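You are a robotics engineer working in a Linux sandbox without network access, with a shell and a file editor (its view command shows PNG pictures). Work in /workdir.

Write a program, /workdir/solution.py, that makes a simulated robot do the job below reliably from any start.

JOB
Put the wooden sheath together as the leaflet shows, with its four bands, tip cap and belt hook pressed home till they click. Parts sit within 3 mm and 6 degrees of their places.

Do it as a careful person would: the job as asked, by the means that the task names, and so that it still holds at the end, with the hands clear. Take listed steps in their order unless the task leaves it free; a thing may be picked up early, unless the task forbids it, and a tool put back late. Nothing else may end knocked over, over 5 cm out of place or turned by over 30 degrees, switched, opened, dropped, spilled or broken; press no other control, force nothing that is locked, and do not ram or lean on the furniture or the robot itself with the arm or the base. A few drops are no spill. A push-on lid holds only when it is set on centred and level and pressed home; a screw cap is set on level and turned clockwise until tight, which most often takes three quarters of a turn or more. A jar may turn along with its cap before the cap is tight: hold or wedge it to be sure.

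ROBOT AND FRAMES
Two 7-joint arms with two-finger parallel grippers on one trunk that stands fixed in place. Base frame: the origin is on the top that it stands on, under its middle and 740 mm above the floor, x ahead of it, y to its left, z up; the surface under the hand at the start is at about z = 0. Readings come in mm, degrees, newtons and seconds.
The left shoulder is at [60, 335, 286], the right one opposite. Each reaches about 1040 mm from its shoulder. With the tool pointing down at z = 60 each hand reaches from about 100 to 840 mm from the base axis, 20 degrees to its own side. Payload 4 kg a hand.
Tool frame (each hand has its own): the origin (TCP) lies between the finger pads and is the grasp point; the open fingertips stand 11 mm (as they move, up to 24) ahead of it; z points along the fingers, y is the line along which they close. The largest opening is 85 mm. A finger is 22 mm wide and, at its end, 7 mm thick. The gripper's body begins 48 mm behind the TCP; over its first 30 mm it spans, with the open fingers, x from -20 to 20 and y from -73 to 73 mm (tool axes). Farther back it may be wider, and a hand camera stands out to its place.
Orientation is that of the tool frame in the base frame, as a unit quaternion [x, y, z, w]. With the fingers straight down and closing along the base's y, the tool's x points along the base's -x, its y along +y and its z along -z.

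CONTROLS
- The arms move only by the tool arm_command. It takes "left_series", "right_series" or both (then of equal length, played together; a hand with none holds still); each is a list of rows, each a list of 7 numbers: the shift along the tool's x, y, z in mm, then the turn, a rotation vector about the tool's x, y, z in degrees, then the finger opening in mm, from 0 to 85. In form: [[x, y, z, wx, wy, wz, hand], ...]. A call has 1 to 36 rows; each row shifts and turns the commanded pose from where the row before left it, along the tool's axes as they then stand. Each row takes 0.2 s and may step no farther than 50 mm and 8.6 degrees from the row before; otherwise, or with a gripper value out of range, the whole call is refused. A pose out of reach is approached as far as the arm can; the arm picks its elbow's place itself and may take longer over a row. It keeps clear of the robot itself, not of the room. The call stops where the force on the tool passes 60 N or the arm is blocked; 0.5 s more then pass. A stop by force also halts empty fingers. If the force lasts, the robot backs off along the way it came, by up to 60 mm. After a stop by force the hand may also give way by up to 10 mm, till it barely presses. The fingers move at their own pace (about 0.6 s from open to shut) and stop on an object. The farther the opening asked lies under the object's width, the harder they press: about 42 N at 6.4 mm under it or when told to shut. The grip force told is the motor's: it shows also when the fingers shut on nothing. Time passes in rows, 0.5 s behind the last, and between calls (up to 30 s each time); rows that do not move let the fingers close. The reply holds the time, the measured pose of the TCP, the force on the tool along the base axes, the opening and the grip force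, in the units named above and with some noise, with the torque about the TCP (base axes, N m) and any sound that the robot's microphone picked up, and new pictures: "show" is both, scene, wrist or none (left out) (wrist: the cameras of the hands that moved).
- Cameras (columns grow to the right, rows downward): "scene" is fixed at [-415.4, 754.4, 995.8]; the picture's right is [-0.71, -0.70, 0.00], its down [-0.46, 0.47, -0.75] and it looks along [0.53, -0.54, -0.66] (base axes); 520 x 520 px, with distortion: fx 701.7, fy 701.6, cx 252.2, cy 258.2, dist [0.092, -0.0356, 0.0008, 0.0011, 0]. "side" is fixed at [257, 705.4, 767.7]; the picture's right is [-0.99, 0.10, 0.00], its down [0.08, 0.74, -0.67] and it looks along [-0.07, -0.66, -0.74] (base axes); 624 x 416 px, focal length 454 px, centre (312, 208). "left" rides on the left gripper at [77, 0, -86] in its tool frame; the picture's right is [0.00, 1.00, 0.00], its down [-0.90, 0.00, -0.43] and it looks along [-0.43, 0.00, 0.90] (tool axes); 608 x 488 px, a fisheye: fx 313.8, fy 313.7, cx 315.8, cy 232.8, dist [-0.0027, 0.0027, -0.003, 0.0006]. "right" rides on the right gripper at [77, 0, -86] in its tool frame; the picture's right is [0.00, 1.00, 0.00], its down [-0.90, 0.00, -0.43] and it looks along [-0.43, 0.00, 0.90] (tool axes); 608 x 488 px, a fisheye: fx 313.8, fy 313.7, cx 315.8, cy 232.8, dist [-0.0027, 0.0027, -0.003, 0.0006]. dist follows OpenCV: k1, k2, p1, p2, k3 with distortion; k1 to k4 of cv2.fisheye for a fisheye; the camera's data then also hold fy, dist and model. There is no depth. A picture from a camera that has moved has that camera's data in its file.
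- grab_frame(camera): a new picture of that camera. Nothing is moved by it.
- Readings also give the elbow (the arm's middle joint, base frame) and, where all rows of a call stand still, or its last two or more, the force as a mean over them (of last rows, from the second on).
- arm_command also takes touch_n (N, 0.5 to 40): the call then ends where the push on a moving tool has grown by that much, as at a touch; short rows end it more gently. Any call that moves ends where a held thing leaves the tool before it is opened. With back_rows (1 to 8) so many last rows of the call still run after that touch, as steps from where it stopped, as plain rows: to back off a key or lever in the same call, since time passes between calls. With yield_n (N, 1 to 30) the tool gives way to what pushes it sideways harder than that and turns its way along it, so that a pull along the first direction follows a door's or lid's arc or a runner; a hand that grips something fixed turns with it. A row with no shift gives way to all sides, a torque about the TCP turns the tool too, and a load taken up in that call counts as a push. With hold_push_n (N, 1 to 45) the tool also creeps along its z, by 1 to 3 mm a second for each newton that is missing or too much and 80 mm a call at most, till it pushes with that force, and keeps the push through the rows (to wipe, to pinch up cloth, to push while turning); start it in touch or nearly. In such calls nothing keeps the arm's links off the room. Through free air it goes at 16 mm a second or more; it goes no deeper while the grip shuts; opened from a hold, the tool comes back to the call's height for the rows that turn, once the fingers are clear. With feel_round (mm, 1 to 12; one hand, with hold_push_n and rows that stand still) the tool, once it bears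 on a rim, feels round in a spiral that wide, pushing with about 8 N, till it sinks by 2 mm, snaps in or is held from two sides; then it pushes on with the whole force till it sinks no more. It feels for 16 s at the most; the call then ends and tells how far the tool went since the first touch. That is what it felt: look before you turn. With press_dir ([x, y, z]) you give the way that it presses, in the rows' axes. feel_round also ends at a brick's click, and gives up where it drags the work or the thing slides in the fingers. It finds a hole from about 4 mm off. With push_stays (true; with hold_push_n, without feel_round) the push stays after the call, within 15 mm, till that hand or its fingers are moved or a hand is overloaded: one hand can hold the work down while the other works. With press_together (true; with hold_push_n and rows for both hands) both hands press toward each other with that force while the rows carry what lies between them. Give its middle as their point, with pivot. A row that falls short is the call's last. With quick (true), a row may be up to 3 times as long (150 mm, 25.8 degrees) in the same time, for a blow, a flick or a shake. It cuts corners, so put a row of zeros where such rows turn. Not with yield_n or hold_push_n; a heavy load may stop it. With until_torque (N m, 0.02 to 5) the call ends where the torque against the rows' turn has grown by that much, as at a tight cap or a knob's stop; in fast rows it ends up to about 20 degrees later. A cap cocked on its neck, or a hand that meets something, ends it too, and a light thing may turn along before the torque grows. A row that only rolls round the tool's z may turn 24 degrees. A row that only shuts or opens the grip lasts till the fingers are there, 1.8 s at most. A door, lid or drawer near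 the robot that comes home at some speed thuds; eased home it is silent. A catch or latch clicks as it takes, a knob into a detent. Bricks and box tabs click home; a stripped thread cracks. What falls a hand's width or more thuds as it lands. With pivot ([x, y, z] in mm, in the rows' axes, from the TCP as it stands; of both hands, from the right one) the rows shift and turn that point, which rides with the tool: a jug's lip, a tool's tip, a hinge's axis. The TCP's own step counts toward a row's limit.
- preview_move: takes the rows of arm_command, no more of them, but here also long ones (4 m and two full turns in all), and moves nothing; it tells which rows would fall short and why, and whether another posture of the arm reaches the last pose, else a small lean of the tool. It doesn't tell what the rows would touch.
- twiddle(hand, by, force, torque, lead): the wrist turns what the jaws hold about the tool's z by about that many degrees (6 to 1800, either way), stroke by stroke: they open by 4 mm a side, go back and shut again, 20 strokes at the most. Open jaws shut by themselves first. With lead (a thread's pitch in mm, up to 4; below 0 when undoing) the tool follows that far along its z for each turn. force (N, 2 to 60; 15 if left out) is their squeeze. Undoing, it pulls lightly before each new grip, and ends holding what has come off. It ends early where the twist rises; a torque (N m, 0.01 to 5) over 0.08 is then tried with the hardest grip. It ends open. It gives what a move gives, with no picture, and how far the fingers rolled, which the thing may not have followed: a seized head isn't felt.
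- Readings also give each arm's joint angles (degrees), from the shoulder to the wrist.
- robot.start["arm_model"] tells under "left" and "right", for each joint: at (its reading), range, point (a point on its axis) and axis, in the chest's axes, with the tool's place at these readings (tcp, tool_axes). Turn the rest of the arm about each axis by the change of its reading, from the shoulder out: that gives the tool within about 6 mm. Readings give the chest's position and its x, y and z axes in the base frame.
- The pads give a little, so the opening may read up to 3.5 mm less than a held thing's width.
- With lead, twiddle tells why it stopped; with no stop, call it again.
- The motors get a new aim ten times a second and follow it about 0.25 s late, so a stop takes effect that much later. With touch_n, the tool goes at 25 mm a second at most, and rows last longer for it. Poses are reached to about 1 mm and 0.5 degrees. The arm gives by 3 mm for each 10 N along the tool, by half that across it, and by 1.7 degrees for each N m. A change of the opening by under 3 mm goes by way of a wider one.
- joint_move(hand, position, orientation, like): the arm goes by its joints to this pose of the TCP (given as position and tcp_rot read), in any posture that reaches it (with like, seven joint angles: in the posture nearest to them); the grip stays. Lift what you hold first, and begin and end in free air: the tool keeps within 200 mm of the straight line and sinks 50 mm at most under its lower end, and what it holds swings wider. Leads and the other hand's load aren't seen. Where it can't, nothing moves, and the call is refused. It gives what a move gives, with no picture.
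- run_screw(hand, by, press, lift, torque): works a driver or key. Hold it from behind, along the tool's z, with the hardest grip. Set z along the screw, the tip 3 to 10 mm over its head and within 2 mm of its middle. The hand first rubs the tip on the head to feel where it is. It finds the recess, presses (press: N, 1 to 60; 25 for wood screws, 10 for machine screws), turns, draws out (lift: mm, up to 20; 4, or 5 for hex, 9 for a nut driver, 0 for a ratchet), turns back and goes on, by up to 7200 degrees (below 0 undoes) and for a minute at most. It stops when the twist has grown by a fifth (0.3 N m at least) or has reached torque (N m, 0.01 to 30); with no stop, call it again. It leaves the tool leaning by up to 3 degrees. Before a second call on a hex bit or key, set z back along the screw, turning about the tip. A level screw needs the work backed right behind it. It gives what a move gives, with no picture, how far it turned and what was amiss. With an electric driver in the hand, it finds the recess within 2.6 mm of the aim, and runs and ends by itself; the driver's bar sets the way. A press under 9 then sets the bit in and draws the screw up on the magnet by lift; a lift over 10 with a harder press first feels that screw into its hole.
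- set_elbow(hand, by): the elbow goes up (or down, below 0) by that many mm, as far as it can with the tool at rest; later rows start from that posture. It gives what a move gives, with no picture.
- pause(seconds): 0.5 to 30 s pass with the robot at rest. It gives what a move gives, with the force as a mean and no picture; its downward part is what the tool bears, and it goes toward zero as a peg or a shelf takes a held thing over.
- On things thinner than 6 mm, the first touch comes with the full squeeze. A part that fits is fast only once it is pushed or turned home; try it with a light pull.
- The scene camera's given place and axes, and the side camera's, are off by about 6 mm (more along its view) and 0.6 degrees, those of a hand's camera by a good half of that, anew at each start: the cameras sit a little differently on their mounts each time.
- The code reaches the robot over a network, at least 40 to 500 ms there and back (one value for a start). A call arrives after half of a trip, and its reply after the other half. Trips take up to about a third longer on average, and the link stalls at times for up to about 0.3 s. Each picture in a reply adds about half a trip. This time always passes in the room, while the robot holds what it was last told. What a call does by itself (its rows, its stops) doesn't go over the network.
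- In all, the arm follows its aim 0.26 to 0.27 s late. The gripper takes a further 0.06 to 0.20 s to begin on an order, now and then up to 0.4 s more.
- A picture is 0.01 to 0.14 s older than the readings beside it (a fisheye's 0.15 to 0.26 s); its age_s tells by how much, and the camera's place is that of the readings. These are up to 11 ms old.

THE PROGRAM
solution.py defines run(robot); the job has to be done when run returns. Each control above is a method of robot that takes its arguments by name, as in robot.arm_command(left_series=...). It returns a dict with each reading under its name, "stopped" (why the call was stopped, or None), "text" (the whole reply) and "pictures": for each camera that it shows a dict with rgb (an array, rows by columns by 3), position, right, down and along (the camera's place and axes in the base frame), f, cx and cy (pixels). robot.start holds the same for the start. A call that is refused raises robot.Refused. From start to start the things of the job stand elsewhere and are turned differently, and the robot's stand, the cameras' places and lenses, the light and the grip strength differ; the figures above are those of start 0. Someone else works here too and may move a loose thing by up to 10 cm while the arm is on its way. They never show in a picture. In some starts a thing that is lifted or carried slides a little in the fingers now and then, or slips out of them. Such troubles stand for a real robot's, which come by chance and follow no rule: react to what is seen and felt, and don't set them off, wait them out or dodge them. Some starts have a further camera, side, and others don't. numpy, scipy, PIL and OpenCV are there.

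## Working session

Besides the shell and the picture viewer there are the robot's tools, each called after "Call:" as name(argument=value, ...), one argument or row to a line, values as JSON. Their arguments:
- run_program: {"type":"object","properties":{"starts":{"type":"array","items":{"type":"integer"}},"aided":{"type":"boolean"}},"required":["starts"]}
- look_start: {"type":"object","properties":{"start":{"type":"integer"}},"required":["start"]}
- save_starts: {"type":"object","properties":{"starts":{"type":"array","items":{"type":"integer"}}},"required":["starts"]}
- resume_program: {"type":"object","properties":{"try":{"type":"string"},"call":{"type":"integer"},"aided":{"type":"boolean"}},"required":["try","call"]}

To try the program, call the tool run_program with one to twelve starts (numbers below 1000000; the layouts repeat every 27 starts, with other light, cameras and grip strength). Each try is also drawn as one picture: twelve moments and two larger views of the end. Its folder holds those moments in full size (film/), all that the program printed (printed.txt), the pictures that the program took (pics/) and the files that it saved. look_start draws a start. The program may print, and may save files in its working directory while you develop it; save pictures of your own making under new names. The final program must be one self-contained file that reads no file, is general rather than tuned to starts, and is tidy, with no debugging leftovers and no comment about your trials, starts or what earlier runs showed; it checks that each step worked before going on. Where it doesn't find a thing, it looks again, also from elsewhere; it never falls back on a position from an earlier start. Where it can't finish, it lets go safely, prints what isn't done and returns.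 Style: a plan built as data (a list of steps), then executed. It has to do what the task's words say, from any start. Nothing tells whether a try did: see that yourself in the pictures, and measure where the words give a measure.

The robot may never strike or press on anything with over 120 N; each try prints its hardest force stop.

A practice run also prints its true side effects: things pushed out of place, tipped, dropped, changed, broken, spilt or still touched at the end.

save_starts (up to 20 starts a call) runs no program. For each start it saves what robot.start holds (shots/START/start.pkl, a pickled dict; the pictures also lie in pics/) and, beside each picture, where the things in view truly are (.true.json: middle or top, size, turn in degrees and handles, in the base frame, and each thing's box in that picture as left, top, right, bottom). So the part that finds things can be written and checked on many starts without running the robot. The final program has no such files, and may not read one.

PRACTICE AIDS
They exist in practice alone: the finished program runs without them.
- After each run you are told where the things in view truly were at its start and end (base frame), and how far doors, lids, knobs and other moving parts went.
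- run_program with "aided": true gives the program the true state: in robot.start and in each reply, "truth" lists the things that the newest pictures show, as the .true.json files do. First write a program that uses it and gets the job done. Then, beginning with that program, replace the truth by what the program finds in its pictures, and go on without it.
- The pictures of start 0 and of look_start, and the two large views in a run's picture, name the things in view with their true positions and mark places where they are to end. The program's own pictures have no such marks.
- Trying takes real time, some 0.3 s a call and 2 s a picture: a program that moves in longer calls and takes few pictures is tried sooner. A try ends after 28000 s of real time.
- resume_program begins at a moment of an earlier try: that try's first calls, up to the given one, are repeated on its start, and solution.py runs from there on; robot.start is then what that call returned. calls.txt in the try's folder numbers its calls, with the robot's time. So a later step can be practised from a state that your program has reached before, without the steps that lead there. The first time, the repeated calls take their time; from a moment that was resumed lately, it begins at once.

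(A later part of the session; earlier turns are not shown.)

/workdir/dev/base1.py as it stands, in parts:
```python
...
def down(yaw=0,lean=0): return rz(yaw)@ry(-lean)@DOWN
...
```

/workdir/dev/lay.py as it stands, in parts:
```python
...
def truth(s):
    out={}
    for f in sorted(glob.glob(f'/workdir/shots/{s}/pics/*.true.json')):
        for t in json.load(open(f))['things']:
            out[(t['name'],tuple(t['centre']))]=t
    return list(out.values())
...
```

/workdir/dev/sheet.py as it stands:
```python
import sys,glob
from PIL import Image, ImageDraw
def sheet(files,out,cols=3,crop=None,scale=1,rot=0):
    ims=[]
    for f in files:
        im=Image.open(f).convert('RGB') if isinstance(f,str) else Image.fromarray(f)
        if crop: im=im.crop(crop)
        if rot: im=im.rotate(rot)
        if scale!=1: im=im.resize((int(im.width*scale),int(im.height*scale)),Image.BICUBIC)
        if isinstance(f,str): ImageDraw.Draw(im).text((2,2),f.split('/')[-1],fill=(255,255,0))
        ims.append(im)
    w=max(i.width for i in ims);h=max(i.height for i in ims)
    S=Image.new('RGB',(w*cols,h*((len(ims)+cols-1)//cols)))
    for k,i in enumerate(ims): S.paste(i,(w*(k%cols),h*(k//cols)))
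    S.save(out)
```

View /workdir/pics/a.png

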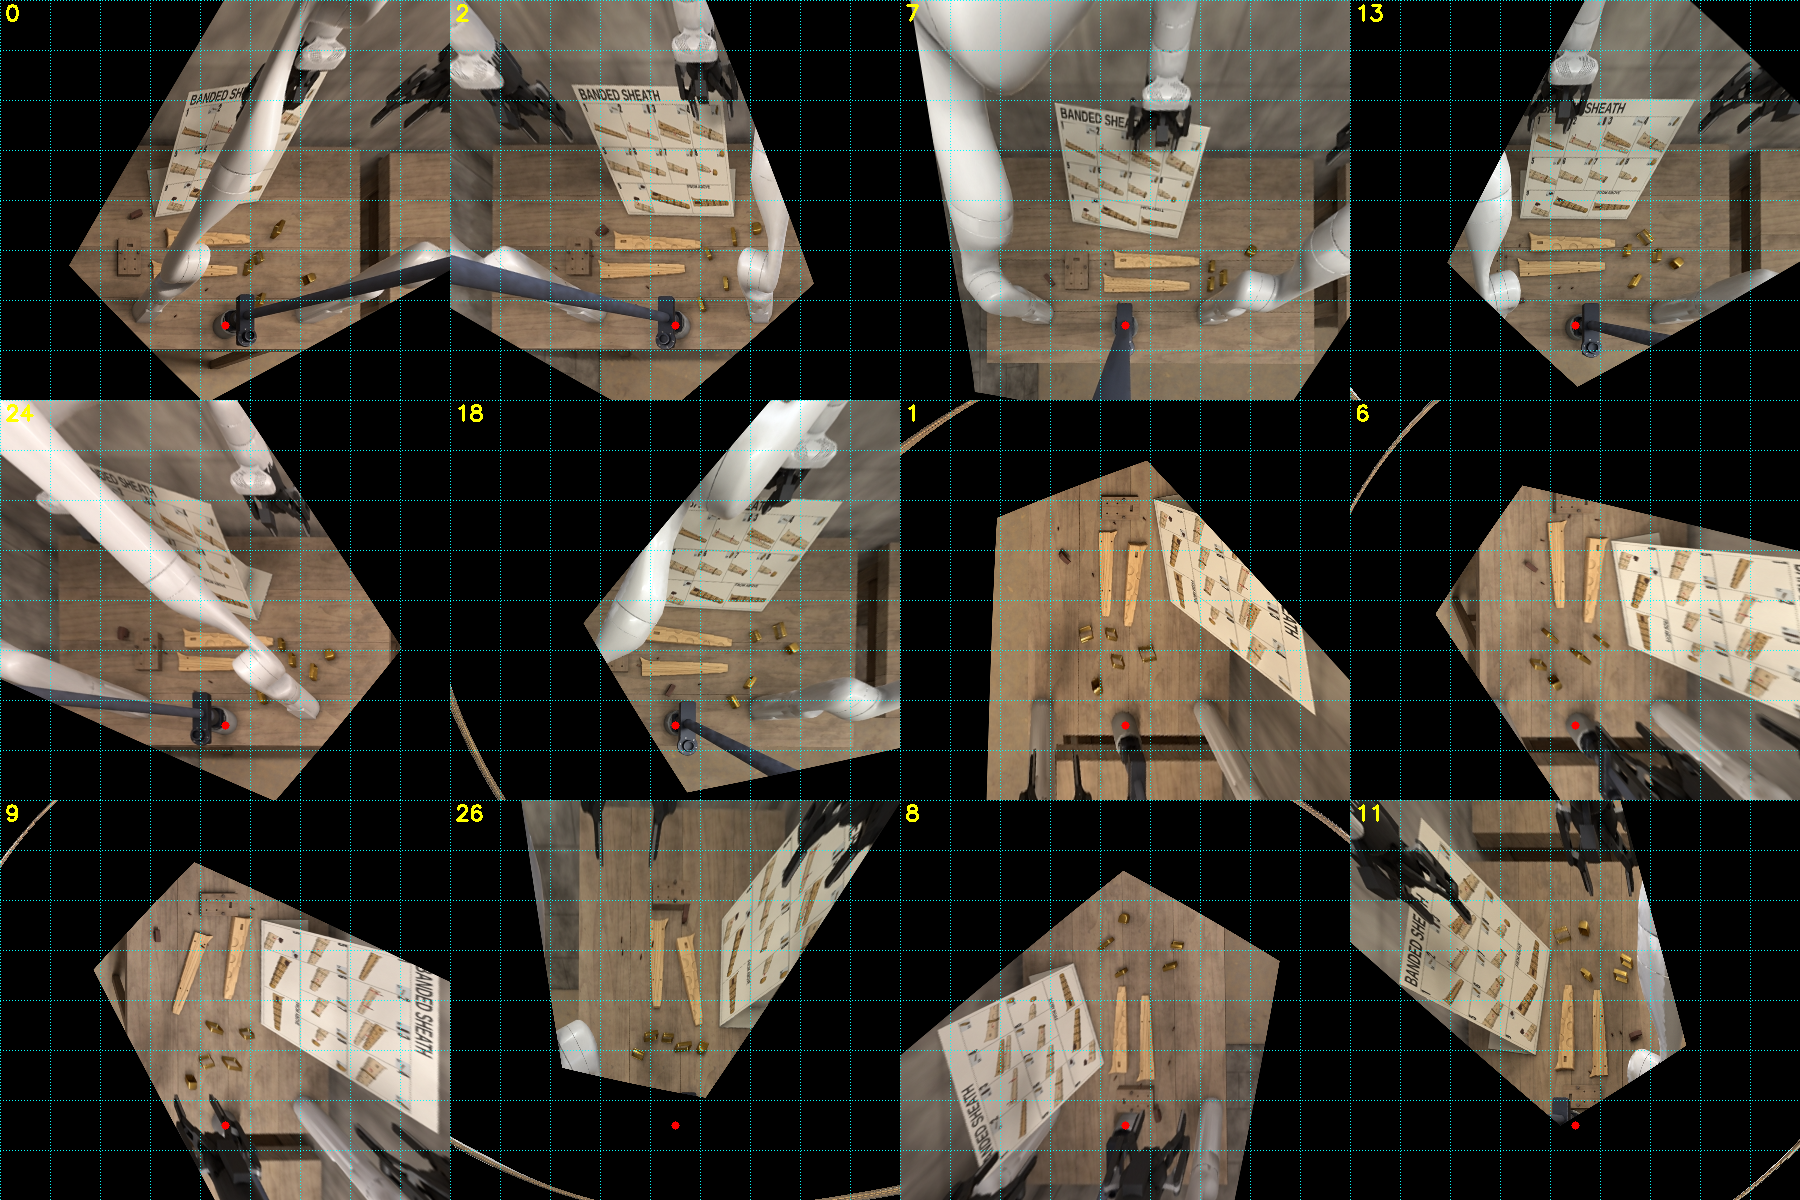

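```bash
cd /workdir && python -c "
import pickle,numpy as np,sys
sys.path.insert(0,'dev')
from lay import truth
for s in range(27):
    r=pickle.load(open(f'shots/{s}/start.pkl','rb')); L=[t for t in truth(s) if 'leaflet' in t['name']][0]
    print(s,'leaf',L['centre'][:2],L['yaw'],'L',np.round(r['left_position']),np.round(r['left_elbow']),'R',np.round(r['right_position']),np.round(r['right_elbow']),'side' in r['pictures'],np.round(r['pictures']['scene']['position']))
"
python - <<'E'
import sys; sys.path.insert(0,'/workdir/dev')
from sheet import sheet
import os
os.chdir('/workdir')
sheet([f'shots/{s}/pics/000_{c}.png' for s in (1,8,12) for c in ('scene','left','right')],'pics/a.png',3)
E
```

```text
0 leaf [564.0, 93.0] -81.0 L [430. 162. 328.] [183. 345. 686.] R [ 415. -198.  338.] [ 187. -416.  681.] True [-415.  754.  996.]
1 leaf [733.0, -240.0] -170.0 L [456. 296. 282.] [195. 456. 661.] R [ 424. -178.  322.] [ 176. -361.  687.] True [1225.  312.  640.]
2 leaf [535.0, -15.0] -91.0 L [408. 213. 303.] [187. 427. 676.] R [ 502. -207.  273.] [ 266. -403.  645.] True [-281. -366.  886.]
3 leaf [561.0, 133.0] -95.0 L [497. 314. 247.] [240. 474. 636.] R [ 504. -203.  283.] [ 262. -399.  645.] True [ 376. -647.  776.]
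4 leaf [543.0, -21.0] -88.0 L [450.  96. 245.] [240. 300. 666.] R [ 457. -367.  283.] [ 184. -238.  678.] True [ -353. -1270.  1189.]
5 leaf [544.0, 63.0] -87.0 L [438. 140. 305.] [189. 319. 685.] R [ 489. -238.  270.] [ 249. -427.  647.] True [544. 634. 621.]
6 leaf [545.0, -254.0] -171.0 L [405. 218. 292.] [209. 459. 657.] R [450. -96. 311.] [ 210. -293.  677.] True [914. 683. 638.]
7 leaf [482.0, -14.0] -99.0 L [452. -84. 265.] [230. 132. 617.] R [ 350. -521.  340.] [  96. -344.  704.] True [-99. -12. 798.]
8 leaf [425.0, 251.0] 16.0 L [367.  85. 334.] [140. 297. 696.] R [ 474. -267.  342.] [ 225. -460.  650.] True [1046. -436.  768.]
9 leaf [614.0, -245.0] 180.0 L [459. 292. 248.] [233. 500. 628.] R [ 445. -117.  288.] [ 219. -322.  677.] True [1105.  599.  667.]
10 leaf [511.0, 122.0] -83.0 L [490. 317. 238.] [237. 481. 633.] R [ 442. -126.  247.] [ 223. -323.  673.] True [-49. 414. 889.]
11 leaf [501.0, 223.0] -8.0 L [434. 152. 294.] [198. 344. 684.] R [ 488. -240.  304.] [ 232. -416.  658.] True [-162. -386.  720.]
12 leaf [601.0, -276.0] -178.0 L [462. 286. 334.] [193. 449. 665.] R [ 432. -158.  273.] [ 205. -353.  681.] True [1173.  196.  624.]
13 leaf [526.0, 19.0] -91.0 L [506. 200. 267.] [269. 396. 647.] R [ 424. -179.  341.] [ 184. -385.  684.] True [-103.  368.  811.]
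14 leaf [577.0, -243.0] 176.0 L [480. 254. 334.] [212. 417. 667.] R [ 435. -150.  304.] [ 198. -349.  681.] True [1122.  538.  718.]
15 leaf [567.0, 13.0] -80.0 L [369.  73. 322.] [153. 293. 695.] R [ 558. -414.  254.] [ 296. -257.  629.] True [ 423. -709.  837.]
16 leaf [510.0, -237.0] 177.0 L [468. 277. 255.] [302. 543. 555.] R [365. -90. 333.] [ 141. -302.  699.] True [-192.  290.  611.]
17 leaf [577.0, -35.0] -94.0 L [376.  -1. 275.] [175. 224. 678.] R [ 398. -484.  300.] [ 142. -325.  699.] True [  179. -1182.   880.]
18 leaf [545.0, -121.0] -93.0 L [540. -59. 298.] [319. 163. 570.] R [ 407. -633.  315.] [ 199. -404.  680.] True [-19. 328. 842.]
19 leaf [548.0, -59.0] -92.0 L [448. 102. 243.] [232. 300. 670.] R [ 514. -294.  275.] [ 248. -456.  639.] True [-310.  531.  712.]
20 leaf [375.0, 221.0] 9.0 L [520. 159. 242.] [287. 355. 641.] R [ 495. -224.  269.] [ 252. -408.  651.] True [1108. -299.  754.]
21 leaf [545.0, 103.0] -80.0 L [433. 154. 287.] [195. 347. 684.] R [ 477. -261.  342.] [ 233. -458.  650.] True [-250.  411.  796.]
22 leaf [542.0, 12.0] -82.0 L [438. 141. 299.] [192. 320. 688.] R [ 482. -252.  305.] [ 246. -462.  640.] True [-133.  460.  862.]
23 leaf [561.0, 139.0] -92.0 L [496. 222. 319.] [238. 403. 663.] R [ 444. -118.  296.] [ 219. -329.  674.] True [466. 686. 730.]
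24 leaf [554.0, 38.0] -108.0 L [455.  68. 238.] [243. 272. 660.] R [ 460. -414.  274.] [ 236. -200.  645.] True [-315. -818.  989.]
25 leaf [503.0, 58.0] -92.0 L [376. -18. 254.] [187. 211. 670.] R [ 461. -491.  247.] [ 231. -309.  670.] True [ -438. -1127.  1357.]
26 leaf [593.0, -270.0] 179.0 L [400. 226. 329.] [132. 379. 697.] R [ 432. -158.  294.] [ 201. -356.  679.] True [-163.  245.  606.]
```

View /workdir/pics/a.png

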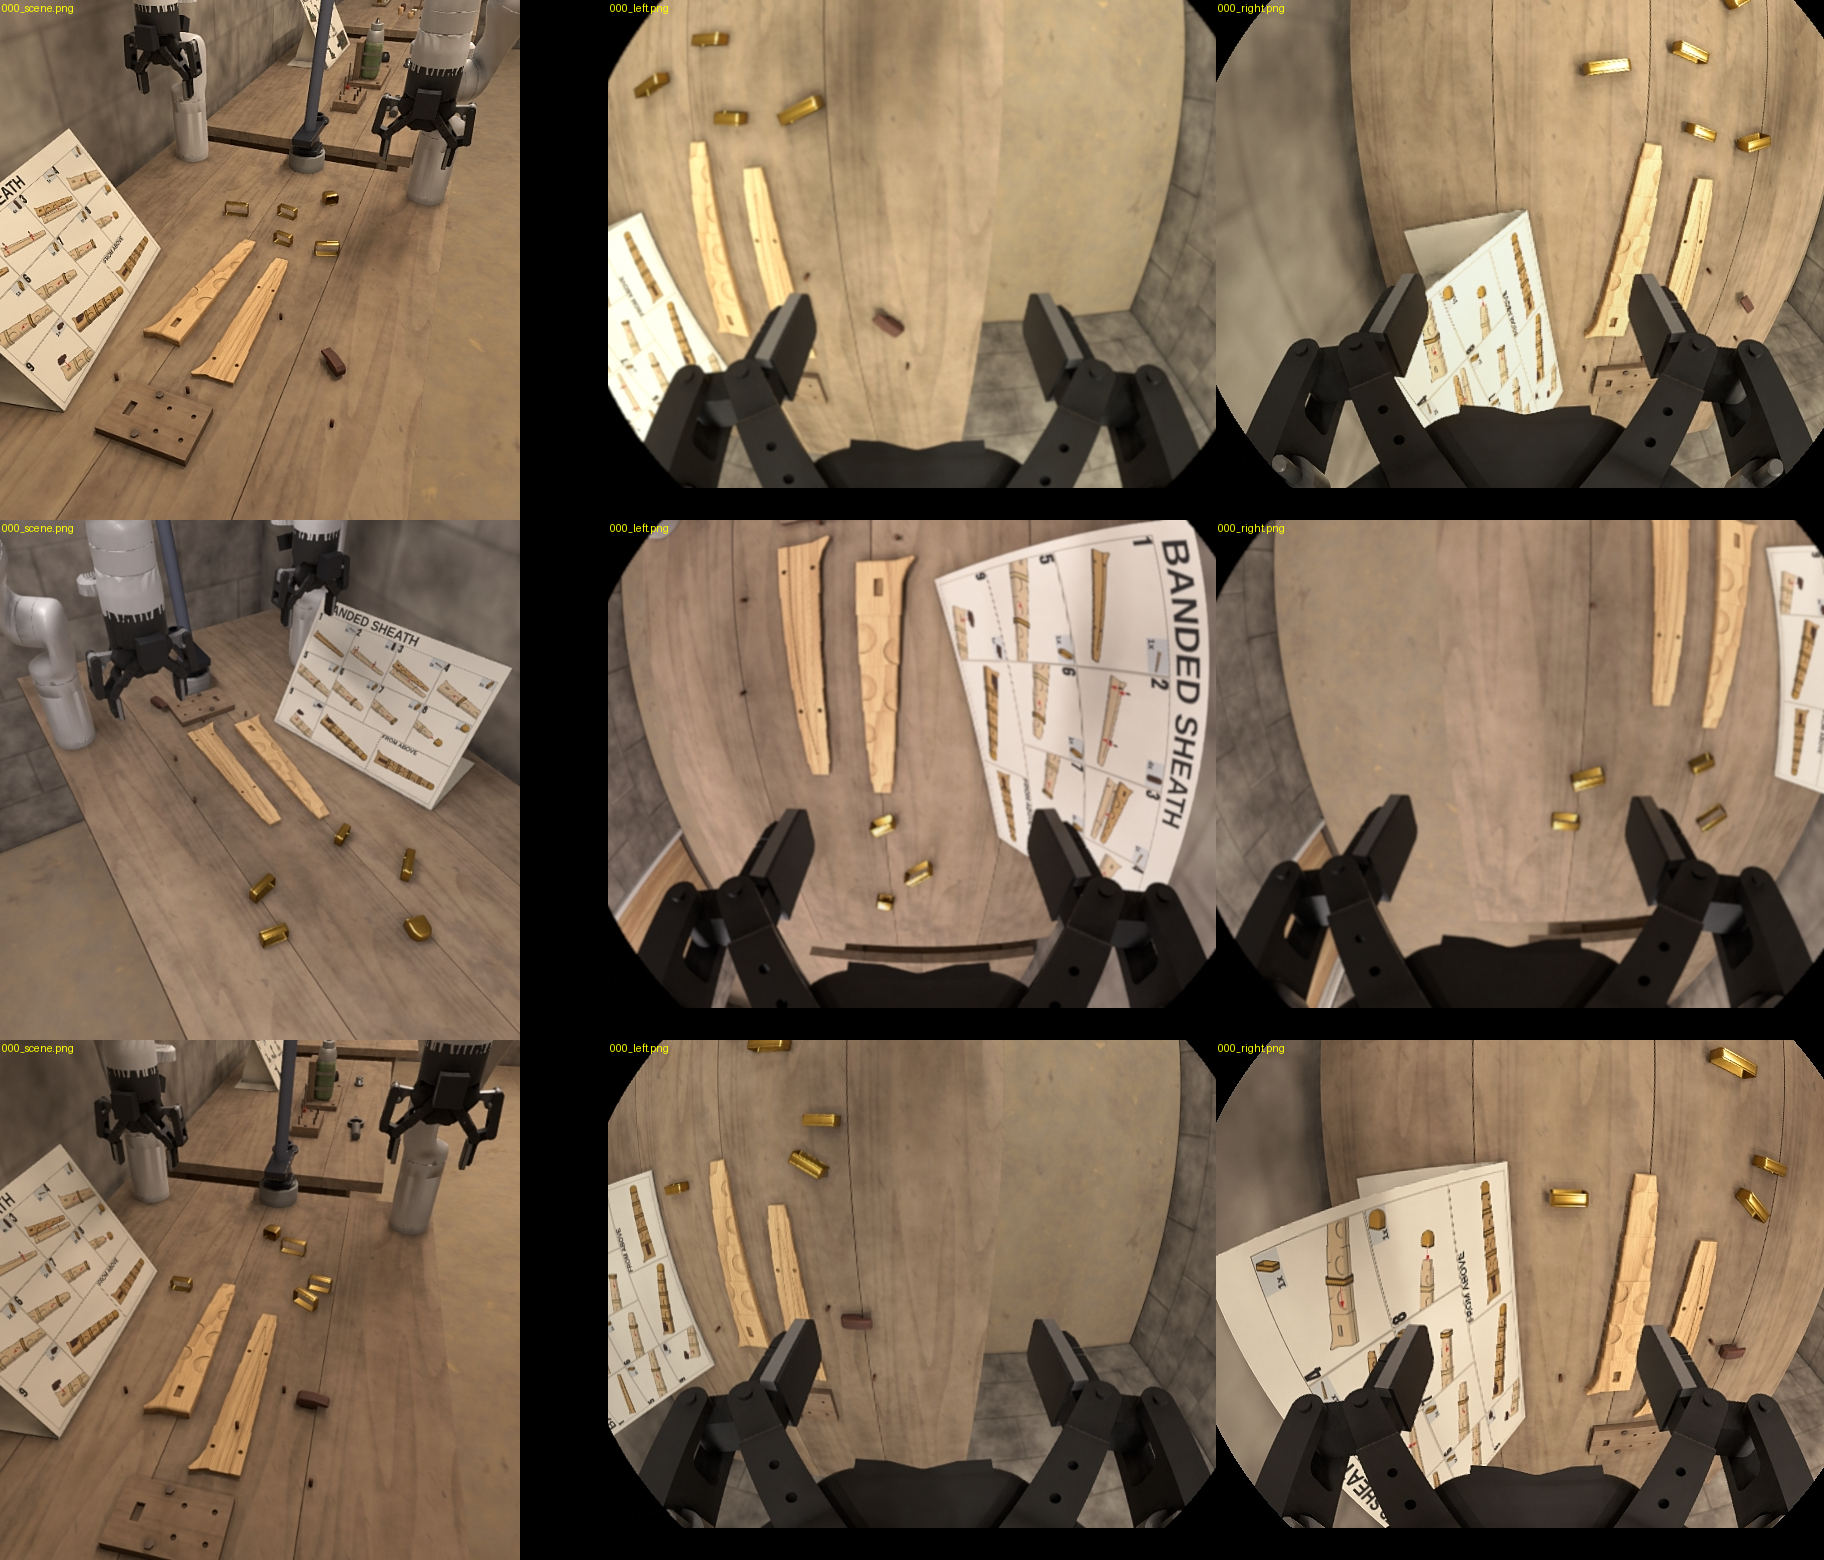

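```bash
cd /workdir && cat > src/00_head.py <<'E'
"""Put the banded sheath together: pegs, front, four bands, tip cap and belt hook.

Lengths are in mm, angles in degrees, forces in N; a pose is a 4 x 4 matrix in the base frame.
The file goes from the bottom up: geometry, the parts' shapes, seeing, the arms, the skills, the plan.
"""
import functools
import itertools
import re
from dataclasses import dataclass, field

import cv2
import numpy as np
from scipy.optimize import least_squares
from scipy.spatial import cKDTree
from scipy.spatial.transform import Rotation


class Trouble(Exception):
    """Something did not go as planned; the step is tried again from a new look."""
E
cat > src/10_geometry.py <<'E'
# ---------------------------------------------------------------- geometry

UP = np.array([0.0, 0.0, 1.0])
FINGERS_DOWN = np.diag([-1.0, 1.0, -1.0, 1.0])
inverse = np.linalg.inv


def norm(v):
    return np.linalg.norm(v, axis=-1)


def unit(v):
    return v / np.maximum(norm(v), 1e-9)[..., None]


def dot(a, b):
    return (a * b).sum(-1)


def wrap(angle):
    return (angle + 180) % 360 - 180


def shift(x=0.0, y=0.0, z=0.0):
    pose = np.eye(4)
    pose[:3, 3] = x, y, z
    return pose


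def turn(x=0.0, y=0.0, z=0.0):
    """The turn about the origin that has this rotation vector."""
    pose = np.eye(4)
    pose[:3, :3] = Rotation.from_rotvec([x, y, z], degrees=True).as_matrix()
    return pose


def from_six(six):
    return shift(*six[:3]) @ turn(*six[3:])


def to_six(pose):
    return np.r_[pose[:3, 3], Rotation.from_matrix(pose[:3, :3]).as_rotvec(degrees=True)]


def placed(pose, points):
    """Points in the frame of a pose, or of each of a stack of poses, as seen from outside."""
    moved = np.asarray(points, float) @ np.swapaxes(pose[..., :3, :3], -1, -2)
    return moved + (pose[:3, 3] if pose.ndim == 2 else pose[..., None, :3, 3])


def heading(pose):
    return np.degrees(np.arctan2(pose[..., 1, 0], pose[..., 0, 0]))


def pointing(yaw, lean):
    """A tool pointing down. At yaw 0 its camera is on the -x side; a lean above 0 puts the camera underneath."""
    return turn(z=yaw) @ turn(y=-lean) @ FINGERS_DOWN


def to_stance(tool):
    """A tool pose as x, y, z, yaw, pitch and roll: numbers that can be blended along a way."""
    return np.r_[tool[:3, 3], Rotation.from_matrix((tool @ FINGERS_DOWN)[:3, :3]).as_euler("ZYX", degrees=True)]


def from_stances(stances):
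    tools = np.tile(np.eye(4), (len(stances), 1, 1))
    tools[:, :3, :3] = Rotation.from_euler("ZYX", stances[:, 3:], degrees=True).as_matrix()
    tools[:, :3, 3] = stances[:, :3]
    return tools @ FINGERS_DOWN


def blend(stances, step, swing):
    """Tool poses along straight legs between stances, at most step mm and swing degrees apart."""
    out = []
    for a, b in zip(stances, stances[1:]):
        count = int(np.ceil(max(norm(b[:3] - a[:3]) / step, np.abs(b[3:] - a[3:]).sum() / swing, 1e-3)))
        out.append(np.linspace(a, b, count + 1)[1:])
    return from_stances(np.vstack(out))


def corners(low, high):
    return np.array(list(itertools.product(*zip(low, high))), float)


def box_skin(low, high, gap):
    """Points on the faces of a box, at most gap apart."""
    axes = [np.linspace(a, b, int(np.ceil((b - a) / gap)) + 1) for a, b in zip(low, high)]
    grid = np.stack(np.meshgrid(*axes), -1).reshape(-1, 3)
    return grid[(np.isclose(grid, low) | np.isclose(grid, high)).any(1)]


def circle(radius, count=12):
    angles = np.linspace(0, 2 * np.pi, count, endpoint=False)
    return radius * np.stack([np.cos(angles), np.sin(angles)], 1)


def prism(outline, bottom, top):
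    return np.array([(x, y, z) for x, y in outline for z in (bottom, top)], float)
E
cat > src/50_arms.py <<'E'
# ---------------------------------------------------------------- the arms and the room they have

UPPER_ARM, FOREARM, WRIST_TO_TCP, LINK_RADIUS = 421.0, 314.0, 309.5, 55.0
SPAN = 256.0, 718.0         # how near to the shoulder and how far from it the wrist can be
TWIST_LIMIT = 152.0         # of the two rolling wrist joints together
WIDE_OPEN = 85.0


def tips_ahead(opening):
    """How far the fingertips stand ahead of the TCP."""
    return np.sqrt(3600 - (opening / 2 - 5) ** 2) - 35.9


def grip_pose(point, yaw, lean, width, across=0.0):
    """The tool pose that brings the fingertips' edge, at across mm along the tool's x, to a point."""
    return shift(*point) @ pointing(yaw, lean) @ shift(-across, 0, -tips_ahead(width))


def finger_boxes(opening):
    tip, half = tips_ahead(opening), opening / 2
    one = [((-11, half, tip - 38), (11, half + 7, tip)),
           ((-11, half, tip - 44), (11, half + 13, tip - 6)),
           ((-15, half - 2, tip - 55), (15, half + 31, tip - 40))]
    return one + [((a[0], -b[1], a[2]), (b[0], -a[1], b[2])) for a, b in one]


def body_boxes(opening):
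    half = 62 + 11 * opening / WIDE_OPEN
    return [((-20, -half, -95), (20, half, -48)), ((-56, -20, -122), (-30, 20, -84)),
            ((37, -14, -130), (98, 14, -84)), ((30, -47, -170), (81, 47, -142)),
            ((-37, -37, -240), (37, 37, -100)), ((-48, -48, -355), (48, 48, -240))]


@functools.lru_cache(None)
def hand_skin(opening, closing_to):
    """Points on the fingers, all the way as they close, and points on the rest of the hand."""
    sweep = np.linspace(opening, closing_to, int(np.ceil(abs(opening - closing_to) / 24)) + 1)
    fingers = np.vstack([box_skin(*box, 7.5) for width in sweep for box in finger_boxes(width)])
    fingers = fingers[np.unique((fingers / 3).round(), axis=0, return_index=True)[1]]
    body = np.vstack([box_skin(*box, 20 if box[0][2] > -150 else 40) for box in body_boxes(opening)])
    return fingers, body


def shoulder_of(side):
    return np.array([60.0, 335.0 * side, 286.0])


def wrist_of(tools):
    return tools[..., :3, 3] - WRIST_TO_TCP * tools[..., :3, 2]


def elbow_of(side, tools, swivel):
    """Where the elbow is when it is swung outward by swivel degrees from its highest place."""
    line = wrist_of(tools) - shoulder_of(side)
    span, way = norm(line)[..., None], unit(line)
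    level = unit(np.cross(UP, way))
    out = np.cross(way, level) * np.cos(np.radians(swivel)) + side * level * np.sin(np.radians(swivel))
    along = (UPPER_ARM ** 2 - FOREARM ** 2 + span ** 2) / (2 * span)
    return shoulder_of(side) + way * along + out * np.sqrt(np.maximum(UPPER_ARM ** 2 - along ** 2, 0))


def posture(side, tools):
    """The wrist's distance from the shoulder, its bend and its twist."""
    wrist, ahead = wrist_of(tools), tools[..., :3, 2]
    forearm = unit(wrist - elbow_of(side, tools, 0))
    level = unit(np.cross(UP, wrist - shoulder_of(side)))
    carried = level - (dot(level, ahead) / (1 + dot(forearm, ahead)))[..., None] * (forearm + ahead)
    twist = np.arctan2(dot(carried, tools[..., :3, 0]), -dot(carried, tools[..., :3, 1]))
    bend = np.arccos(np.clip(dot(forearm, ahead), -1, 1))
    return norm(wrist - shoulder_of(side)), np.degrees(bend), np.degrees(twist)


def strain(side, tools):
    """Near 0 where the arm is at ease, growing toward its limits."""
    span, bend, twist = posture(side, tools)
    return (np.maximum(0, SPAN[0] + 40 - span) / 40 + np.maximum(0, span - SPAN[1] + 40) / 40
            + np.maximum(0, 20 - bend) / 20 + (twist / TWIST_LIMIT) ** 4)


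def own_stand():
    """The post in the robot's middle and the two arms' columns."""
    solids = [prism(circle(50), 0, 55), corners((-90, -36, 0), (72, 36, 135)), prism(circle(30) - (30, 0), 0, 900)]
    return solids + [prism(circle(58) + (60, 332 * side), 0, 360) for side in (1, -1)]


class Room:
    """The heights of all that stands on the table, and the wall behind it."""

    CORNER, SIZE, MARGINS = np.array([-250.0, -750.0]), 1500, (1.5, 8.0)

    def __init__(self, solids, wall):
        self.wall_normal, self.wall_distance = wall
        self.heights = np.zeros((2, self.SIZE, self.SIZE), np.float32)
        for solid in sorted(solids + own_stand(), key=lambda s: s[:, 2].max()):
            for heights, margin in zip(self.heights, self.MARGINS):
                grown = (solid[:, None, :2] + circle(margin, 8)).reshape(-1, 2) - self.CORNER
                outline = cv2.convexHull((grown[:, ::-1] * 8).round().astype(np.int32))
                cv2.fillConvexPoly(heights, outline, float(solid[:, 2].max()), shift=3)

    def gap(self, points, wide=True):
        """How far each set of points stays above everything."""
        cells = np.clip(points[..., :2] - self.CORNER + 0.5, 0, self.SIZE - 1).astype(np.int32)
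        return (points[..., 2] - self.heights[int(wide)][cells[..., 0], cells[..., 1]]).min(-1)

    def wall_gap(self, points):
        return self.wall_distance - points @ self.wall_normal

    def in_reach(self, side, tools, twist_limit=TWIST_LIMIT):
        span, bend, twist = posture(side, tools)
        return ((span > SPAN[0]) & (span < SPAN[1]) & (bend < 108) & (np.abs(twist) < twist_limit)
                & (self.wall_gap(elbow_of(side, tools, 22)) > LINK_RADIUS))

    def hand_gaps(self, tools, opening, closing_to):
        """The fingers' height above things with the narrow and the wide margin, and the body's."""
        fingers, body = (placed(tools, skin) for skin in hand_skin(round(opening), round(closing_to)))
        free = np.minimum(self.wall_gap(body).min(-1), self.wall_gap(fingers).min(-1)) > 15
        return self.gap(fingers, wide=False), self.gap(fingers), np.where(free, self.gap(body), -1.0)


def link_line(a, b, count=8):
    return a[..., None, :] + (b - a)[..., None, :] * np.linspace(0, 1, count)[:, None]


class Arm:
    """Another arm as an obstacle."""

    def __init__(self, side, tool, opening, elbow=None):
        elbow = elbow_of(side, tool, 15) if elbow is None else elbow
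        self.hand = cKDTree(placed(tool, np.vstack(hand_skin(round(opening), round(opening)))))
        self.links = cKDTree(np.vstack([link_line(shoulder_of(side), elbow, 16), link_line(elbow, wrist_of(tool), 12)]))

    def gap(self, side, tools, opening):
        """How near an arm with these tool poses comes to this one."""
        def nearest(tree, points):
            return np.minimum(tree.query(points, distance_upper_bound=160)[0].min(-1), 160)

        fingers, body = hand_skin(round(opening), round(opening))
        skin = placed(tools, np.vstack([fingers[::6], body[::2]]))
        forearm = link_line(elbow_of(side, tools, 15), wrist_of(tools))
        return np.min([nearest(self.hand, skin), nearest(self.links, skin) - LINK_RADIUS,
                       nearest(self.hand, forearm) - LINK_RADIUS, nearest(self.links, forearm) - 2 * LINK_RADIUS], 0)


def routes(room, other, side, start, goal, opening, load=None, headroom=18.0):
    """Ways from one tool pose to another, as stances: up, across and down. The lowest and straightest come first."""
    first, last = to_stance(start), to_stance(goal)
    short = wrap(last[3] - first[3])
    start_gap = min(other.gap(side, np.array([start, goal]), opening).min() - 4, 25)
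    for via in (None, (400, 60 * side), (380, 260 * side), (540, 0), (330, -120 * side)):
        for level, swing in itertools.product((0, 75, 110, 160, 230, 310, 390), (short, short - 360 * np.sign(short))):
            end = np.r_[last[:3], first[3] + swing, last[4:]]
            across = [np.r_[s[:2], max(s[2], level), s[3:]] for s in (first, end)]
            if via:
                middle = (across[0] + across[1]) / 2
                across.insert(1, np.r_[via, middle[2:4], 0, 0])
            whole = blend([first, *across, end], 25, 8)
            span, bend, twist = posture(side, np.vstack([[start], whole]))
            if (np.abs(np.diff(twist)).max() > 90 or np.abs(twist).max() > max(TWIST_LIMIT + 8, abs(twist[0]) + 6)
                    or span.min() < min(SPAN[0] - 4, span[0] - 2) or span.max() > max(SPAN[1] + 4, span[0] + 2)
                    or bend.max() > 112):
                continue
            elbows = room.wall_gap(elbow_of(side, whole, 22))
            if elbows.min() < min(LINK_RADIUS, elbows[0] - 3):
                continue
            high = blend([across[0], *across], 14, 5)
            _, fingers, body = room.hand_gaps(high, opening, opening)
            if fingers.min() < headroom or body.min() < headroom / 2:
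                continue
            if load is not None and room.gap(placed(high, load)).min() < headroom / 2:
                continue
            if other.gap(side, whole, opening).min() > start_gap:
                yield [first, *across, end]


# ---------------------------------------------------------------- driving the robot

class Hand:
    """One hand: its readings, its moves and its pictures."""

    def __init__(self, rig, name, side):
        self.rig, self.name, self.side = rig, name, side
        self.opening = WIDE_OPEN
        self.mount = np.zeros(6)    # how the camera sits differently from what it says
        self.load = None            # the thing in the fingers

    def reading(self, what):
        return np.array(self.rig.reply[f"{self.name}_{what}"], float)

    @property
    def tool(self):
        pose = shift(*self.reading("position"))
        pose[:3, :3] = Rotation.from_quat(self.reading("tcp_rot")).as_matrix()
        return pose

    @property
    def width(self):
        return float(self.reading("gripper_width"))

    @property
    def other(self):
        return next(hand for hand in self.rig.hands if hand is not self)

    def as_obstacle(self):
        return Arm(self.side, self.tool, self.width, self.reading("elbow"))

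    def rows(self, tools):
        steps = inverse(np.vstack([[self.tool], tools[:-1]])) @ tools
        return [[*map(float, to_six(step)), float(self.opening)] for step in steps]

    def line_to(self, goal, step=25.0):
        first, last = to_stance(self.tool), to_stance(goal)
        last[3] = first[3] + wrap(last[3] - first[3])
        return blend([first, last], step, 6)

    def move(self, goal, step=25.0, **how):
        """Go straight to a tool pose; tells whether the move was stopped."""
        return self.rig.play({self: self.line_to(goal, step)}, **how)

    def rise(self, by, step=25.0, **how):
        return self.move(shift(z=by) @ self.tool, step, **how)

    def settle(self, goal, within=0.3, step=25.0):
        """Go to a tool pose and take out what is left of the error."""
        for attempt in range(5):
            if self.move(goal, step, still=1):
                raise Trouble(f"the {self.name} hand was stopped")
            error = to_six(inverse(self.tool) @ goal)
            if norm(error[:3]) < within + 0.05 * attempt and norm(error[3:]) < within:
                return
        if norm(error[:3]) > 2.5:
            raise Trouble(f"the {self.name} hand fell short of its aim")

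    def grip(self, opening):
        self.opening = opening
        self.rig.play({self: self.tool[None]}, still=3)

    def can_follow(self, way):
        tools = blend(way, 60, 20)
        tools = tools[np.unique(np.linspace(0, len(tools) - 1, 36).round().astype(int))]
        return "fall short" not in self.rig.robot.preview_move(**{f"{self.name}_series": self.rows(tools)})["text"]

    def follow(self, way, room):
        """Drive along a way, in short legs where the elbow has to be kept off the wall."""
        tools = blend(way, 28 if self.load else 45, 8)
        near_wall = room.wall_gap(shoulder_of(self.side)) < 250
        leg = 6 if near_wall else 35
        for i in range(0, len(tools), leg):
            if near_wall:
                self.tuck_elbow(room)
            if self.rig.play({self: tools[i:i + leg]}, still=int(i + leg >= len(tools))):
                raise Trouble(f"the {self.name} arm was stopped on its way")
        if norm(self.tool[:3, 3] - tools[-1, :3, 3]) > 8:
            raise Trouble(f"the {self.name} arm fell short")

    def tuck_elbow(self, room):
        elbow = self.reading("elbow")
        below = elbow_of(self.side, self.tool, 0)[2] - elbow[2]
        if below > 10 and room.wall_gap(elbow) < LINK_RADIUS + 70:
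            self.rig.take(self.rig.robot.set_elbow(hand=self.name, by=float(below)))

    def picture(self):
        return View(self.rig.robot.grab_frame(camera=self.name)["pictures"][self.name], self)


class Rig:
    """The robot: both hands, its newest readings and what it has heard."""

    def __init__(self, robot):
        self.robot, self.reply, self.heard = robot, robot.start, []
        self.hands = Hand(self, "left", 1), Hand(self, "right", -1)

    def take(self, reply):
        self.reply = reply
        for line in re.findall(r"heard:(.*)", reply["text"]):
            self.heard += re.findall(r"[a-z]+", line)
        return reply["stopped"]

    def play(self, ways, still=0, **how):
        """Move hands through tool poses, together; tells why they were stopped, if they were."""
        series = {f"{hand.name}_series": hand.rows(tools) + [[0.0] * 6 + [float(hand.opening)]] * still
                  for hand, tools in ways.items()}
        for i in range(0, max(map(len, series.values())), 36):
            stopped = self.take(self.robot.arm_command(**{k: rows[i:i + 36] for k, rows in series.items()}, **how))
            if stopped:
                return stopped
        return None
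E
grep -h "heard" runs/*/printed.txt | grep -o "heard[^']*" | sort | uniq -c; grep -h -i "preview\|in reach\|fall short" runs/*/printed.txt | head -8; cat runs/023_start0/calls.txt | head
```

```text
      7 heard: pop
      3 heard: snap
{'stopped': None, 'text': 'left hand would fall short: row 1 (row 1: joint 6, 7 at its end (1 is at the shoulder); short by 1.0 mm and 8.0 degrees; another posture of the arm reaches the last pose)', 'left hand would fall short': 'row 1 (row 1: joint 6, 7 at its end (1 is at the shoulder); short by 1.0 mm and 8.0 degrees; another posture of the arm reaches the last pose)', 'truth': [{'name': 'sheath back', 'centre': [226.0, 129.0, 6.0], 'size': [11.0, 73.0, 342.0], 'yaw': -103.0, 'tilt': 90, 'foot_top_z': [0.0, 11.0]}, {'name': 'carved sheath front', 'centre': [353.0, 75.0, 9.0], 'size': [342.0, 73.0, 18.0], 'yaw': -89.0, 'tilt': 0, 'foot_top_z': [0.0, 19.0]}, {'name': 'sheath peg', 'centre': [38.0, 203.0, 8.0], 'size': [6.0, 6.0, 16.0], 'yaw': -44.0, 'tilt': 0, 'foot_top_z': [0.0, 16.0]}, {'name': 'sheath peg', 'centre': [145.0, 79.0, 8.0], 'size': [6.0, 6.0, 16.0], 'yaw': -145.0, 'tilt': 0, 'foot_top_z': [0.0, 16.0]}, {'name': 'sheath peg', 'centre': [244.0, 305.0, 3.0], 'size': [6.0, 6.0, 16.0], 'yaw': -151.0, 'tilt': 90, 'foot_top_z': [-1.0, 7.0]}, {'name': 'sheath peg', 'centre': [215.0, 176.0, 19.0], 'size': [6.0, 6.0, 16.0], 'yaw': 76.0, 'tilt': 0, 'foot_top_z': [11.0, 27.0]}, {'name': 'brass band', 'centre': [380.0, -199.0, 16.0], 'size': [32.0, 58.0, 15.0], 'yaw': 70.0, 'tilt': 90, 'foot_top_z': [0.0, 32.0]}, {'name': 'brass band', 'centre': [229.0, -82.0, 15.0], 'size': [30.0, 53.0, 15.0], 'yaw': -101.0, 'tilt': 90, 'foot_top_z': [0.0, 30.0]}, {'name': 'brass band', 'centre': [100.0, -129.0, 14.0], 'size': [28.0, 48.0, 15.0],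 'yaw': -100.0, 'tilt': 90, 'foot_top_z': [0.0, 28.0]}, {'name': 'brass band', 'centre': [269.0, -124.0, 13.0], 'size': [26.0, 43.0, 15.0], 'yaw': -116.0, 'tilt': 90, 'foot_top_z': [0.0, 27.0]}, {'name': 'brass tip cap', 'centre': [188.0, -330.0, 12.0], 'size': [25.0, 36.0, 35.0], 'yaw': 101.0, 'tilt': 90, 'foot_top_z': [0.0, 25.0]}, {'name': 'belt hook', 'centre': [436.0, 366.0, 14.0], 'size': [51.0, 18.0, 27.0], 'yaw': 112.0, 'tilt': 0, 'foot_top_z': [0.0, 27.0]}, {'name': 'sheath leaflet', 'centre': [564.0, 93.0, 133.0], 'size': [420.0, 193.0, 265.0], 'yaw': -81.0, 'tilt': 0, 'foot_top_z': [0.0, 265.0]}], 'pictures': {}}
{'stopped': None, 'text': 'every row is in reach', 'every row is in reach': '', 'truth': [{'name': 'sheath back', 'centre': [226.0, 129.0, 6.0], 'size': [11.0, 73.0, 342.0], 'yaw': -103.0, 'tilt': 90, 'foot_top_z': [0.0, 11.0]}, {'name': 'carved sheath front', 'centre': [353.0, 75.0, 9.0], 'size': [342.0, 73.0, 18.0], 'yaw': -89.0, 'tilt': 0, 'foot_top_z': [0.0, 19.0]}, {'name': 'sheath peg', 'centre': [38.0, 203.0, 8.0], 'size': [6.0, 6.0, 16.0], 'yaw': -44.0, 'tilt': 0, 'foot_top_z': [0.0, 16.0]}, {'name': 'sheath peg', 'centre': [145.0, 79.0, 8.0], 'size': [6.0, 6.0, 16.0], 'yaw': -145.0, 'tilt': 0, 'foot_top_z': [0.0, 16.0]}, {'name': 'sheath peg', 'centre': [244.0, 305.0, 3.0], 'size': [6.0, 6.0, 16.0], 'yaw': -151.0, 'tilt': 90, 'foot_top_z': [-1.0, 7.0]}, {'name': 'sheath peg', 'centre': [215.0, 176.0, 19.0], 'size': [6.0, 6.0, 16.0], 'yaw': 76.0, 'tilt': 0, 'foot_top_z': [11.0, 27.0]}, {'name': 'brass band', 'centre': [380.0, -199.0, 16.0], 'size': [32.0, 58.0, 15.0], 'yaw': 70.0, 'tilt': 90, 'foot_top_z': [0.0, 32.0]}, {'name': 'brass band', 'centre': [229.0, -82.0, 15.0], 'size': [30.0, 53.0, 15.0], 'yaw': -101.0, 'tilt': 90, 'foot_top_z': [0.0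, 30.0]}, {'name': 'brass band', 'centre': [100.0, -129.0, 14.0], 'size': [28.0, 48.0, 15.0], 'yaw': -100.0, 'tilt': 90, 'foot_top_z': [0.0, 28.0]}, {'name': 'brass band', 'centre': [269.0, -124.0, 13.0], 'size': [26.0, 43.0, 15.0], 'yaw': -116.0, 'tilt': 90, 'foot_top_z': [0.0, 27.0]}, {'name': 'brass tip cap', 'centre': [188.0, -330.0, 12.0], 'size': [25.0, 36.0, 35.0], 'yaw': 101.0, 'tilt': 90, 'foot_top_z': [0.0, 25.0]}, {'name': 'belt hook', 'centre': [436.0, 366.0, 14.0], 'size': [51.0, 18.0, 27.0], 'yaw': 112.0, 'tilt': 0, 'foot_top_z': [0.0, 27.0]}, {'name': 'sheath leaflet', 'centre': [564.0, 93.0, 133.0], 'size': [420.0, 193.0, 265.0], 'yaw': -81.0, 'tilt': 0, 'foot_top_z': [0.0, 265.0]}], 'pictures': {}}
{'stopped': None, 'text': 'left hand would fall short: row 1 (row 1: joint 4, 6 at its end (1 is at the shoulder); short by 348.0 mm and 0.0 degrees; no clear posture reaches the last pose from here)', 'left hand would fall short': 'row 1 (row 1: joint 4, 6 at its end (1 is at the shoulder); short by 348.0 mm and 0.0 degrees; no clear posture reaches the last pose from here)', 'truth': [{'name': 'sheath back', 'centre': [226.0, 129.0, 6.0], 'size': [11.0, 73.0, 342.0], 'yaw': -103.0, 'tilt': 90, 'foot_top_z': [0.0, 11.0]}, {'name': 'carved sheath front', 'centre': [353.0, 75.0, 9.0], 'size': [342.0, 73.0, 18.0], 'yaw': -89.0, 'tilt': 0, 'foot_top_z': [0.0, 19.0]}, {'name': 'sheath peg', 'centre': [38.0, 203.0, 8.0], 'size': [6.0, 6.0, 16.0], 'yaw': -44.0, 'tilt': 0, 'foot_top_z': [0.0, 16.0]}, {'name': 'sheath peg', 'centre': [145.0, 79.0, 8.0], 'size': [6.0, 6.0, 16.0], 'yaw': -145.0, 'tilt': 0, 'foot_top_z': [0.0, 16.0]}, {'name': 'sheath peg', 'centre': [244.0, 305.0, 3.0], 'size': [6.0, 6.0, 16.0], 'yaw': -151.0, 'tilt': 90, 'foot_top_z': [-1.0, 7.0]}, {'name':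 'sheath peg', 'centre': [215.0, 176.0, 19.0], 'size': [6.0, 6.0, 16.0], 'yaw': 76.0, 'tilt': 0, 'foot_top_z': [11.0, 27.0]}, {'name': 'brass band', 'centre': [380.0, -199.0, 16.0], 'size': [32.0, 58.0, 15.0], 'yaw': 70.0, 'tilt': 90, 'foot_top_z': [0.0, 32.0]}, {'name': 'brass band', 'centre': [229.0, -82.0, 15.0], 'size': [30.0, 53.0, 15.0], 'yaw': -101.0, 'tilt': 90, 'foot_top_z': [0.0, 30.0]}, {'name': 'brass band', 'centre': [100.0, -129.0, 14.0], 'size': [28.0, 48.0, 15.0], 'yaw': -100.0, 'tilt': 90, 'foot_top_z': [0.0, 28.0]}, {'name': 'brass band', 'centre': [269.0, -124.0, 13.0], 'size': [26.0, 43.0, 15.0], 'yaw': -116.0, 'tilt': 90, 'foot_top_z': [0.0, 27.0]}, {'name': 'brass tip cap', 'centre': [188.0, -330.0, 12.0], 'size': [25.0, 36.0, 35.0], 'yaw': 101.0, 'tilt': 90, 'foot_top_z': [0.0, 25.0]}, {'name': 'belt hook', 'centre': [436.0, 366.0, 14.0], 'size': [51.0, 18.0, 27.0], 'yaw': 112.0, 'tilt': 0, 'foot_top_z': [0.0, 27.0]}, {'name': 'sheath leaflet', 'centre': [564.0, 93.0, 133.0], 'size': [420.0, 193.0, 265.0], 'yaw': -81.0, 'tilt': 0, 'foot_top_z': [0.0, 265.0]}], 'pictures': {}}
{'stopped': None, 'text': 'left hand would fall short: row 2 (row 2: joint 4, 7 at its end (1 is at the shoulder); short by 130.0 mm and 0.0 degrees; no clear posture reaches the last pose from here)', 'left hand would fall short': 'row 2 (row 2: joint 4, 7 at its end (1 is at the shoulder); short by 130.0 mm and 0.0 degrees; no clear posture reaches the last pose from here)', 'truth': [{'name': 'sheath back', 'centre': [226.0, 129.0, 6.0], 'size': [11.0, 73.0, 342.0], 'yaw': -103.0, 'tilt': 90, 'foot_top_z': [0.0, 11.0]}, {'name': 'carved sheath front', 'centre': [353.0, 75.0, 9.0], 'size': [342.0, 73.0, 18.0], 'yaw': -89.0, 'tilt': 0, 'foot_top_z': [0.0, 19.0]}, {'name': 'sheath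 peg', 'centre': [38.0, 203.0, 8.0], 'size': [6.0, 6.0, 16.0], 'yaw': -44.0, 'tilt': 0, 'foot_top_z': [0.0, 16.0]}, {'name': 'sheath peg', 'centre': [145.0, 79.0, 8.0], 'size': [6.0, 6.0, 16.0], 'yaw': -145.0, 'tilt': 0, 'foot_top_z': [0.0, 16.0]}, {'name': 'sheath peg', 'centre': [244.0, 305.0, 3.0], 'size': [6.0, 6.0, 16.0], 'yaw': -151.0, 'tilt': 90, 'foot_top_z': [-1.0, 7.0]}, {'name': 'sheath peg', 'centre': [215.0, 176.0, 19.0], 'size': [6.0, 6.0, 16.0], 'yaw': 76.0, 'tilt': 0, 'foot_top_z': [11.0, 27.0]}, {'name': 'brass band', 'centre': [380.0, -199.0, 16.0], 'size': [32.0, 58.0, 15.0], 'yaw': 70.0, 'tilt': 90, 'foot_top_z': [0.0, 32.0]}, {'name': 'brass band', 'centre': [229.0, -82.0, 15.0], 'size': [30.0, 53.0, 15.0], 'yaw': -101.0, 'tilt': 90, 'foot_top_z': [0.0, 30.0]}, {'name': 'brass band', 'centre': [100.0, -129.0, 14.0], 'size': [28.0, 48.0, 15.0], 'yaw': -100.0, 'tilt': 90, 'foot_top_z': [0.0, 28.0]}, {'name': 'brass band', 'centre': [269.0, -124.0, 13.0], 'size': [26.0, 43.0, 15.0], 'yaw': -116.0, 'tilt': 90, 'foot_top_z': [0.0, 27.0]}, {'name': 'brass tip cap', 'centre': [188.0, -330.0, 12.0], 'size': [25.0, 36.0, 35.0], 'yaw': 101.0, 'tilt': 90, 'foot_top_z': [0.0, 25.0]}, {'name': 'belt hook', 'centre': [436.0, 366.0, 14.0], 'size': [51.0, 18.0, 27.0], 'yaw': 112.0, 'tilt': 0, 'foot_top_z': [0.0, 27.0]}, {'name': 'sheath leaflet', 'centre': [564.0, 93.0, 133.0], 'size': [420.0, 193.0, 265.0], 'yaw': -81.0, 'tilt': 0, 'foot_top_z': [0.0, 265.0]}], 'pictures': {}}
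{'stopped': None, 'text': 'left hand would fall short: row 1 (row 1: joint 4, 6 at its end (1 is at the shoulder); short by 140.0 mm and 0.0 degrees; no clear posture reaches the last pose from here)', 'left hand would fall short': 'row 1 (row 1: joint 4, 6 at its end (1 is at the shoulder); short by 140.0 mm and 0.0 degrees; no clear posture reaches the last pose from here)', 'truth': [{'name': 'sheath back', 'centre': [226.0, 129.0, 6.0], 'size': [11.0, 73.0, 342.0], 'yaw': -103.0, 'tilt': 90, 'foot_top_z': [0.0, 11.0]}, {'name': 'carved sheath front', 'centre': [353.0, 75.0, 9.0], 'size': [342.0, 73.0, 18.0], 'yaw': -89.0, 'tilt': 0, 'foot_top_z': [0.0, 19.0]}, {'name': 'sheath peg', 'centre': [38.0, 203.0, 8.0], 'size': [6.0, 6.0, 16.0], 'yaw': -44.0, 'tilt': 0, 'foot_top_z': [0.0, 16.0]}, {'name': 'sheath peg', 'centre': [145.0, 79.0, 8.0], 'size': [6.0, 6.0, 16.0], 'yaw': -145.0, 'tilt': 0, 'foot_top_z': [0.0, 16.0]}, {'name': 'sheath peg', 'centre': [244.0, 305.0, 3.0], 'size': [6.0, 6.0, 16.0], 'yaw': -151.0, 'tilt': 90, 'foot_top_z': [-1.0, 7.0]}, {'name': 'sheath peg', 'centre': [215.0, 176.0, 19.0], 'size': [6.0, 6.0, 16.0], 'yaw': 76.0, 'tilt': 0, 'foot_top_z': [11.0, 27.0]}, {'name': 'brass band', 'centre': [380.0, -199.0, 16.0], 'size': [32.0, 58.0, 15.0], 'yaw': 70.0, 'tilt': 90, 'foot_top_z': [0.0, 32.0]}, {'name': 'brass band', 'centre': [229.0, -82.0, 15.0], 'size': [30.0, 53.0, 15.0], 'yaw': -101.0, 'tilt': 90, 'foot_top_z': [0.0, 30.0]}, {'name': 'brass band', 'centre': [100.0, -129.0, 14.0], 'size': [28.0, 48.0, 15.0], 'yaw': -100.0, 'tilt': 90, 'foot_top_z': [0.0, 28.0]}, {'name': 'brass band', 'centre': [269.0, -124.0, 13.0], 'size': [26.0, 43.0, 15.0], 'yaw': -116.0, 'tilt': 90, 'foot_top_z': [0.0, 27.0]}, {'name': 'brass tip cap', 'centre': [188.0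, -330.0, 12.0], 'size': [25.0, 36.0, 35.0], 'yaw': 101.0, 'tilt': 90, 'foot_top_z': [0.0, 25.0]}, {'name': 'belt hook', 'centre': [436.0, 366.0, 14.0], 'size': [51.0, 18.0, 27.0], 'yaw': 112.0, 'tilt': 0, 'foot_top_z': [0.0, 27.0]}, {'name': 'sheath leaflet', 'centre': [564.0, 93.0, 133.0], 'size': [420.0, 193.0, 265.0], 'yaw': -81.0, 'tilt': 0, 'foot_top_z': [0.0, 265.0]}], 'pictures': {}}
right hand would fall short: row 4 (row 4: the arm would meet the robot's body; short by 80.0 mm and 22.0 degrees; no clear posture reaches the last pose from here; it does with the tool turned by [21.0, -19.0, 9.0] degrees about the base axes)
right hand would fall short: row 4 (row 4: the arm would meet the other arm; short by 40.0 mm and 11.0 degrees; no clear posture reaches the last pose from here; it does with the tool turned by [15.0, 0.0, 0.0] degrees about the base axes)
90 -20 left hand would fall short: row 2, 3, 4 (row 2: joint 4 at its end (1 is at the shoulder); short by 23.0 mm and 7.0 degrees; no clear posture reaches the last pose from here)
1 1.8 s arm_command
2 6.3 s arm_command
3 7.9 s arm_command
4 8.0 s grab_frame
5 8.2 s grab_frame
6 10.3 s arm_command
7 10.4 s grab_frame
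8 10.6 s grab_frame
9 12.7 s arm_command
10 12.8 s grab_frame
```

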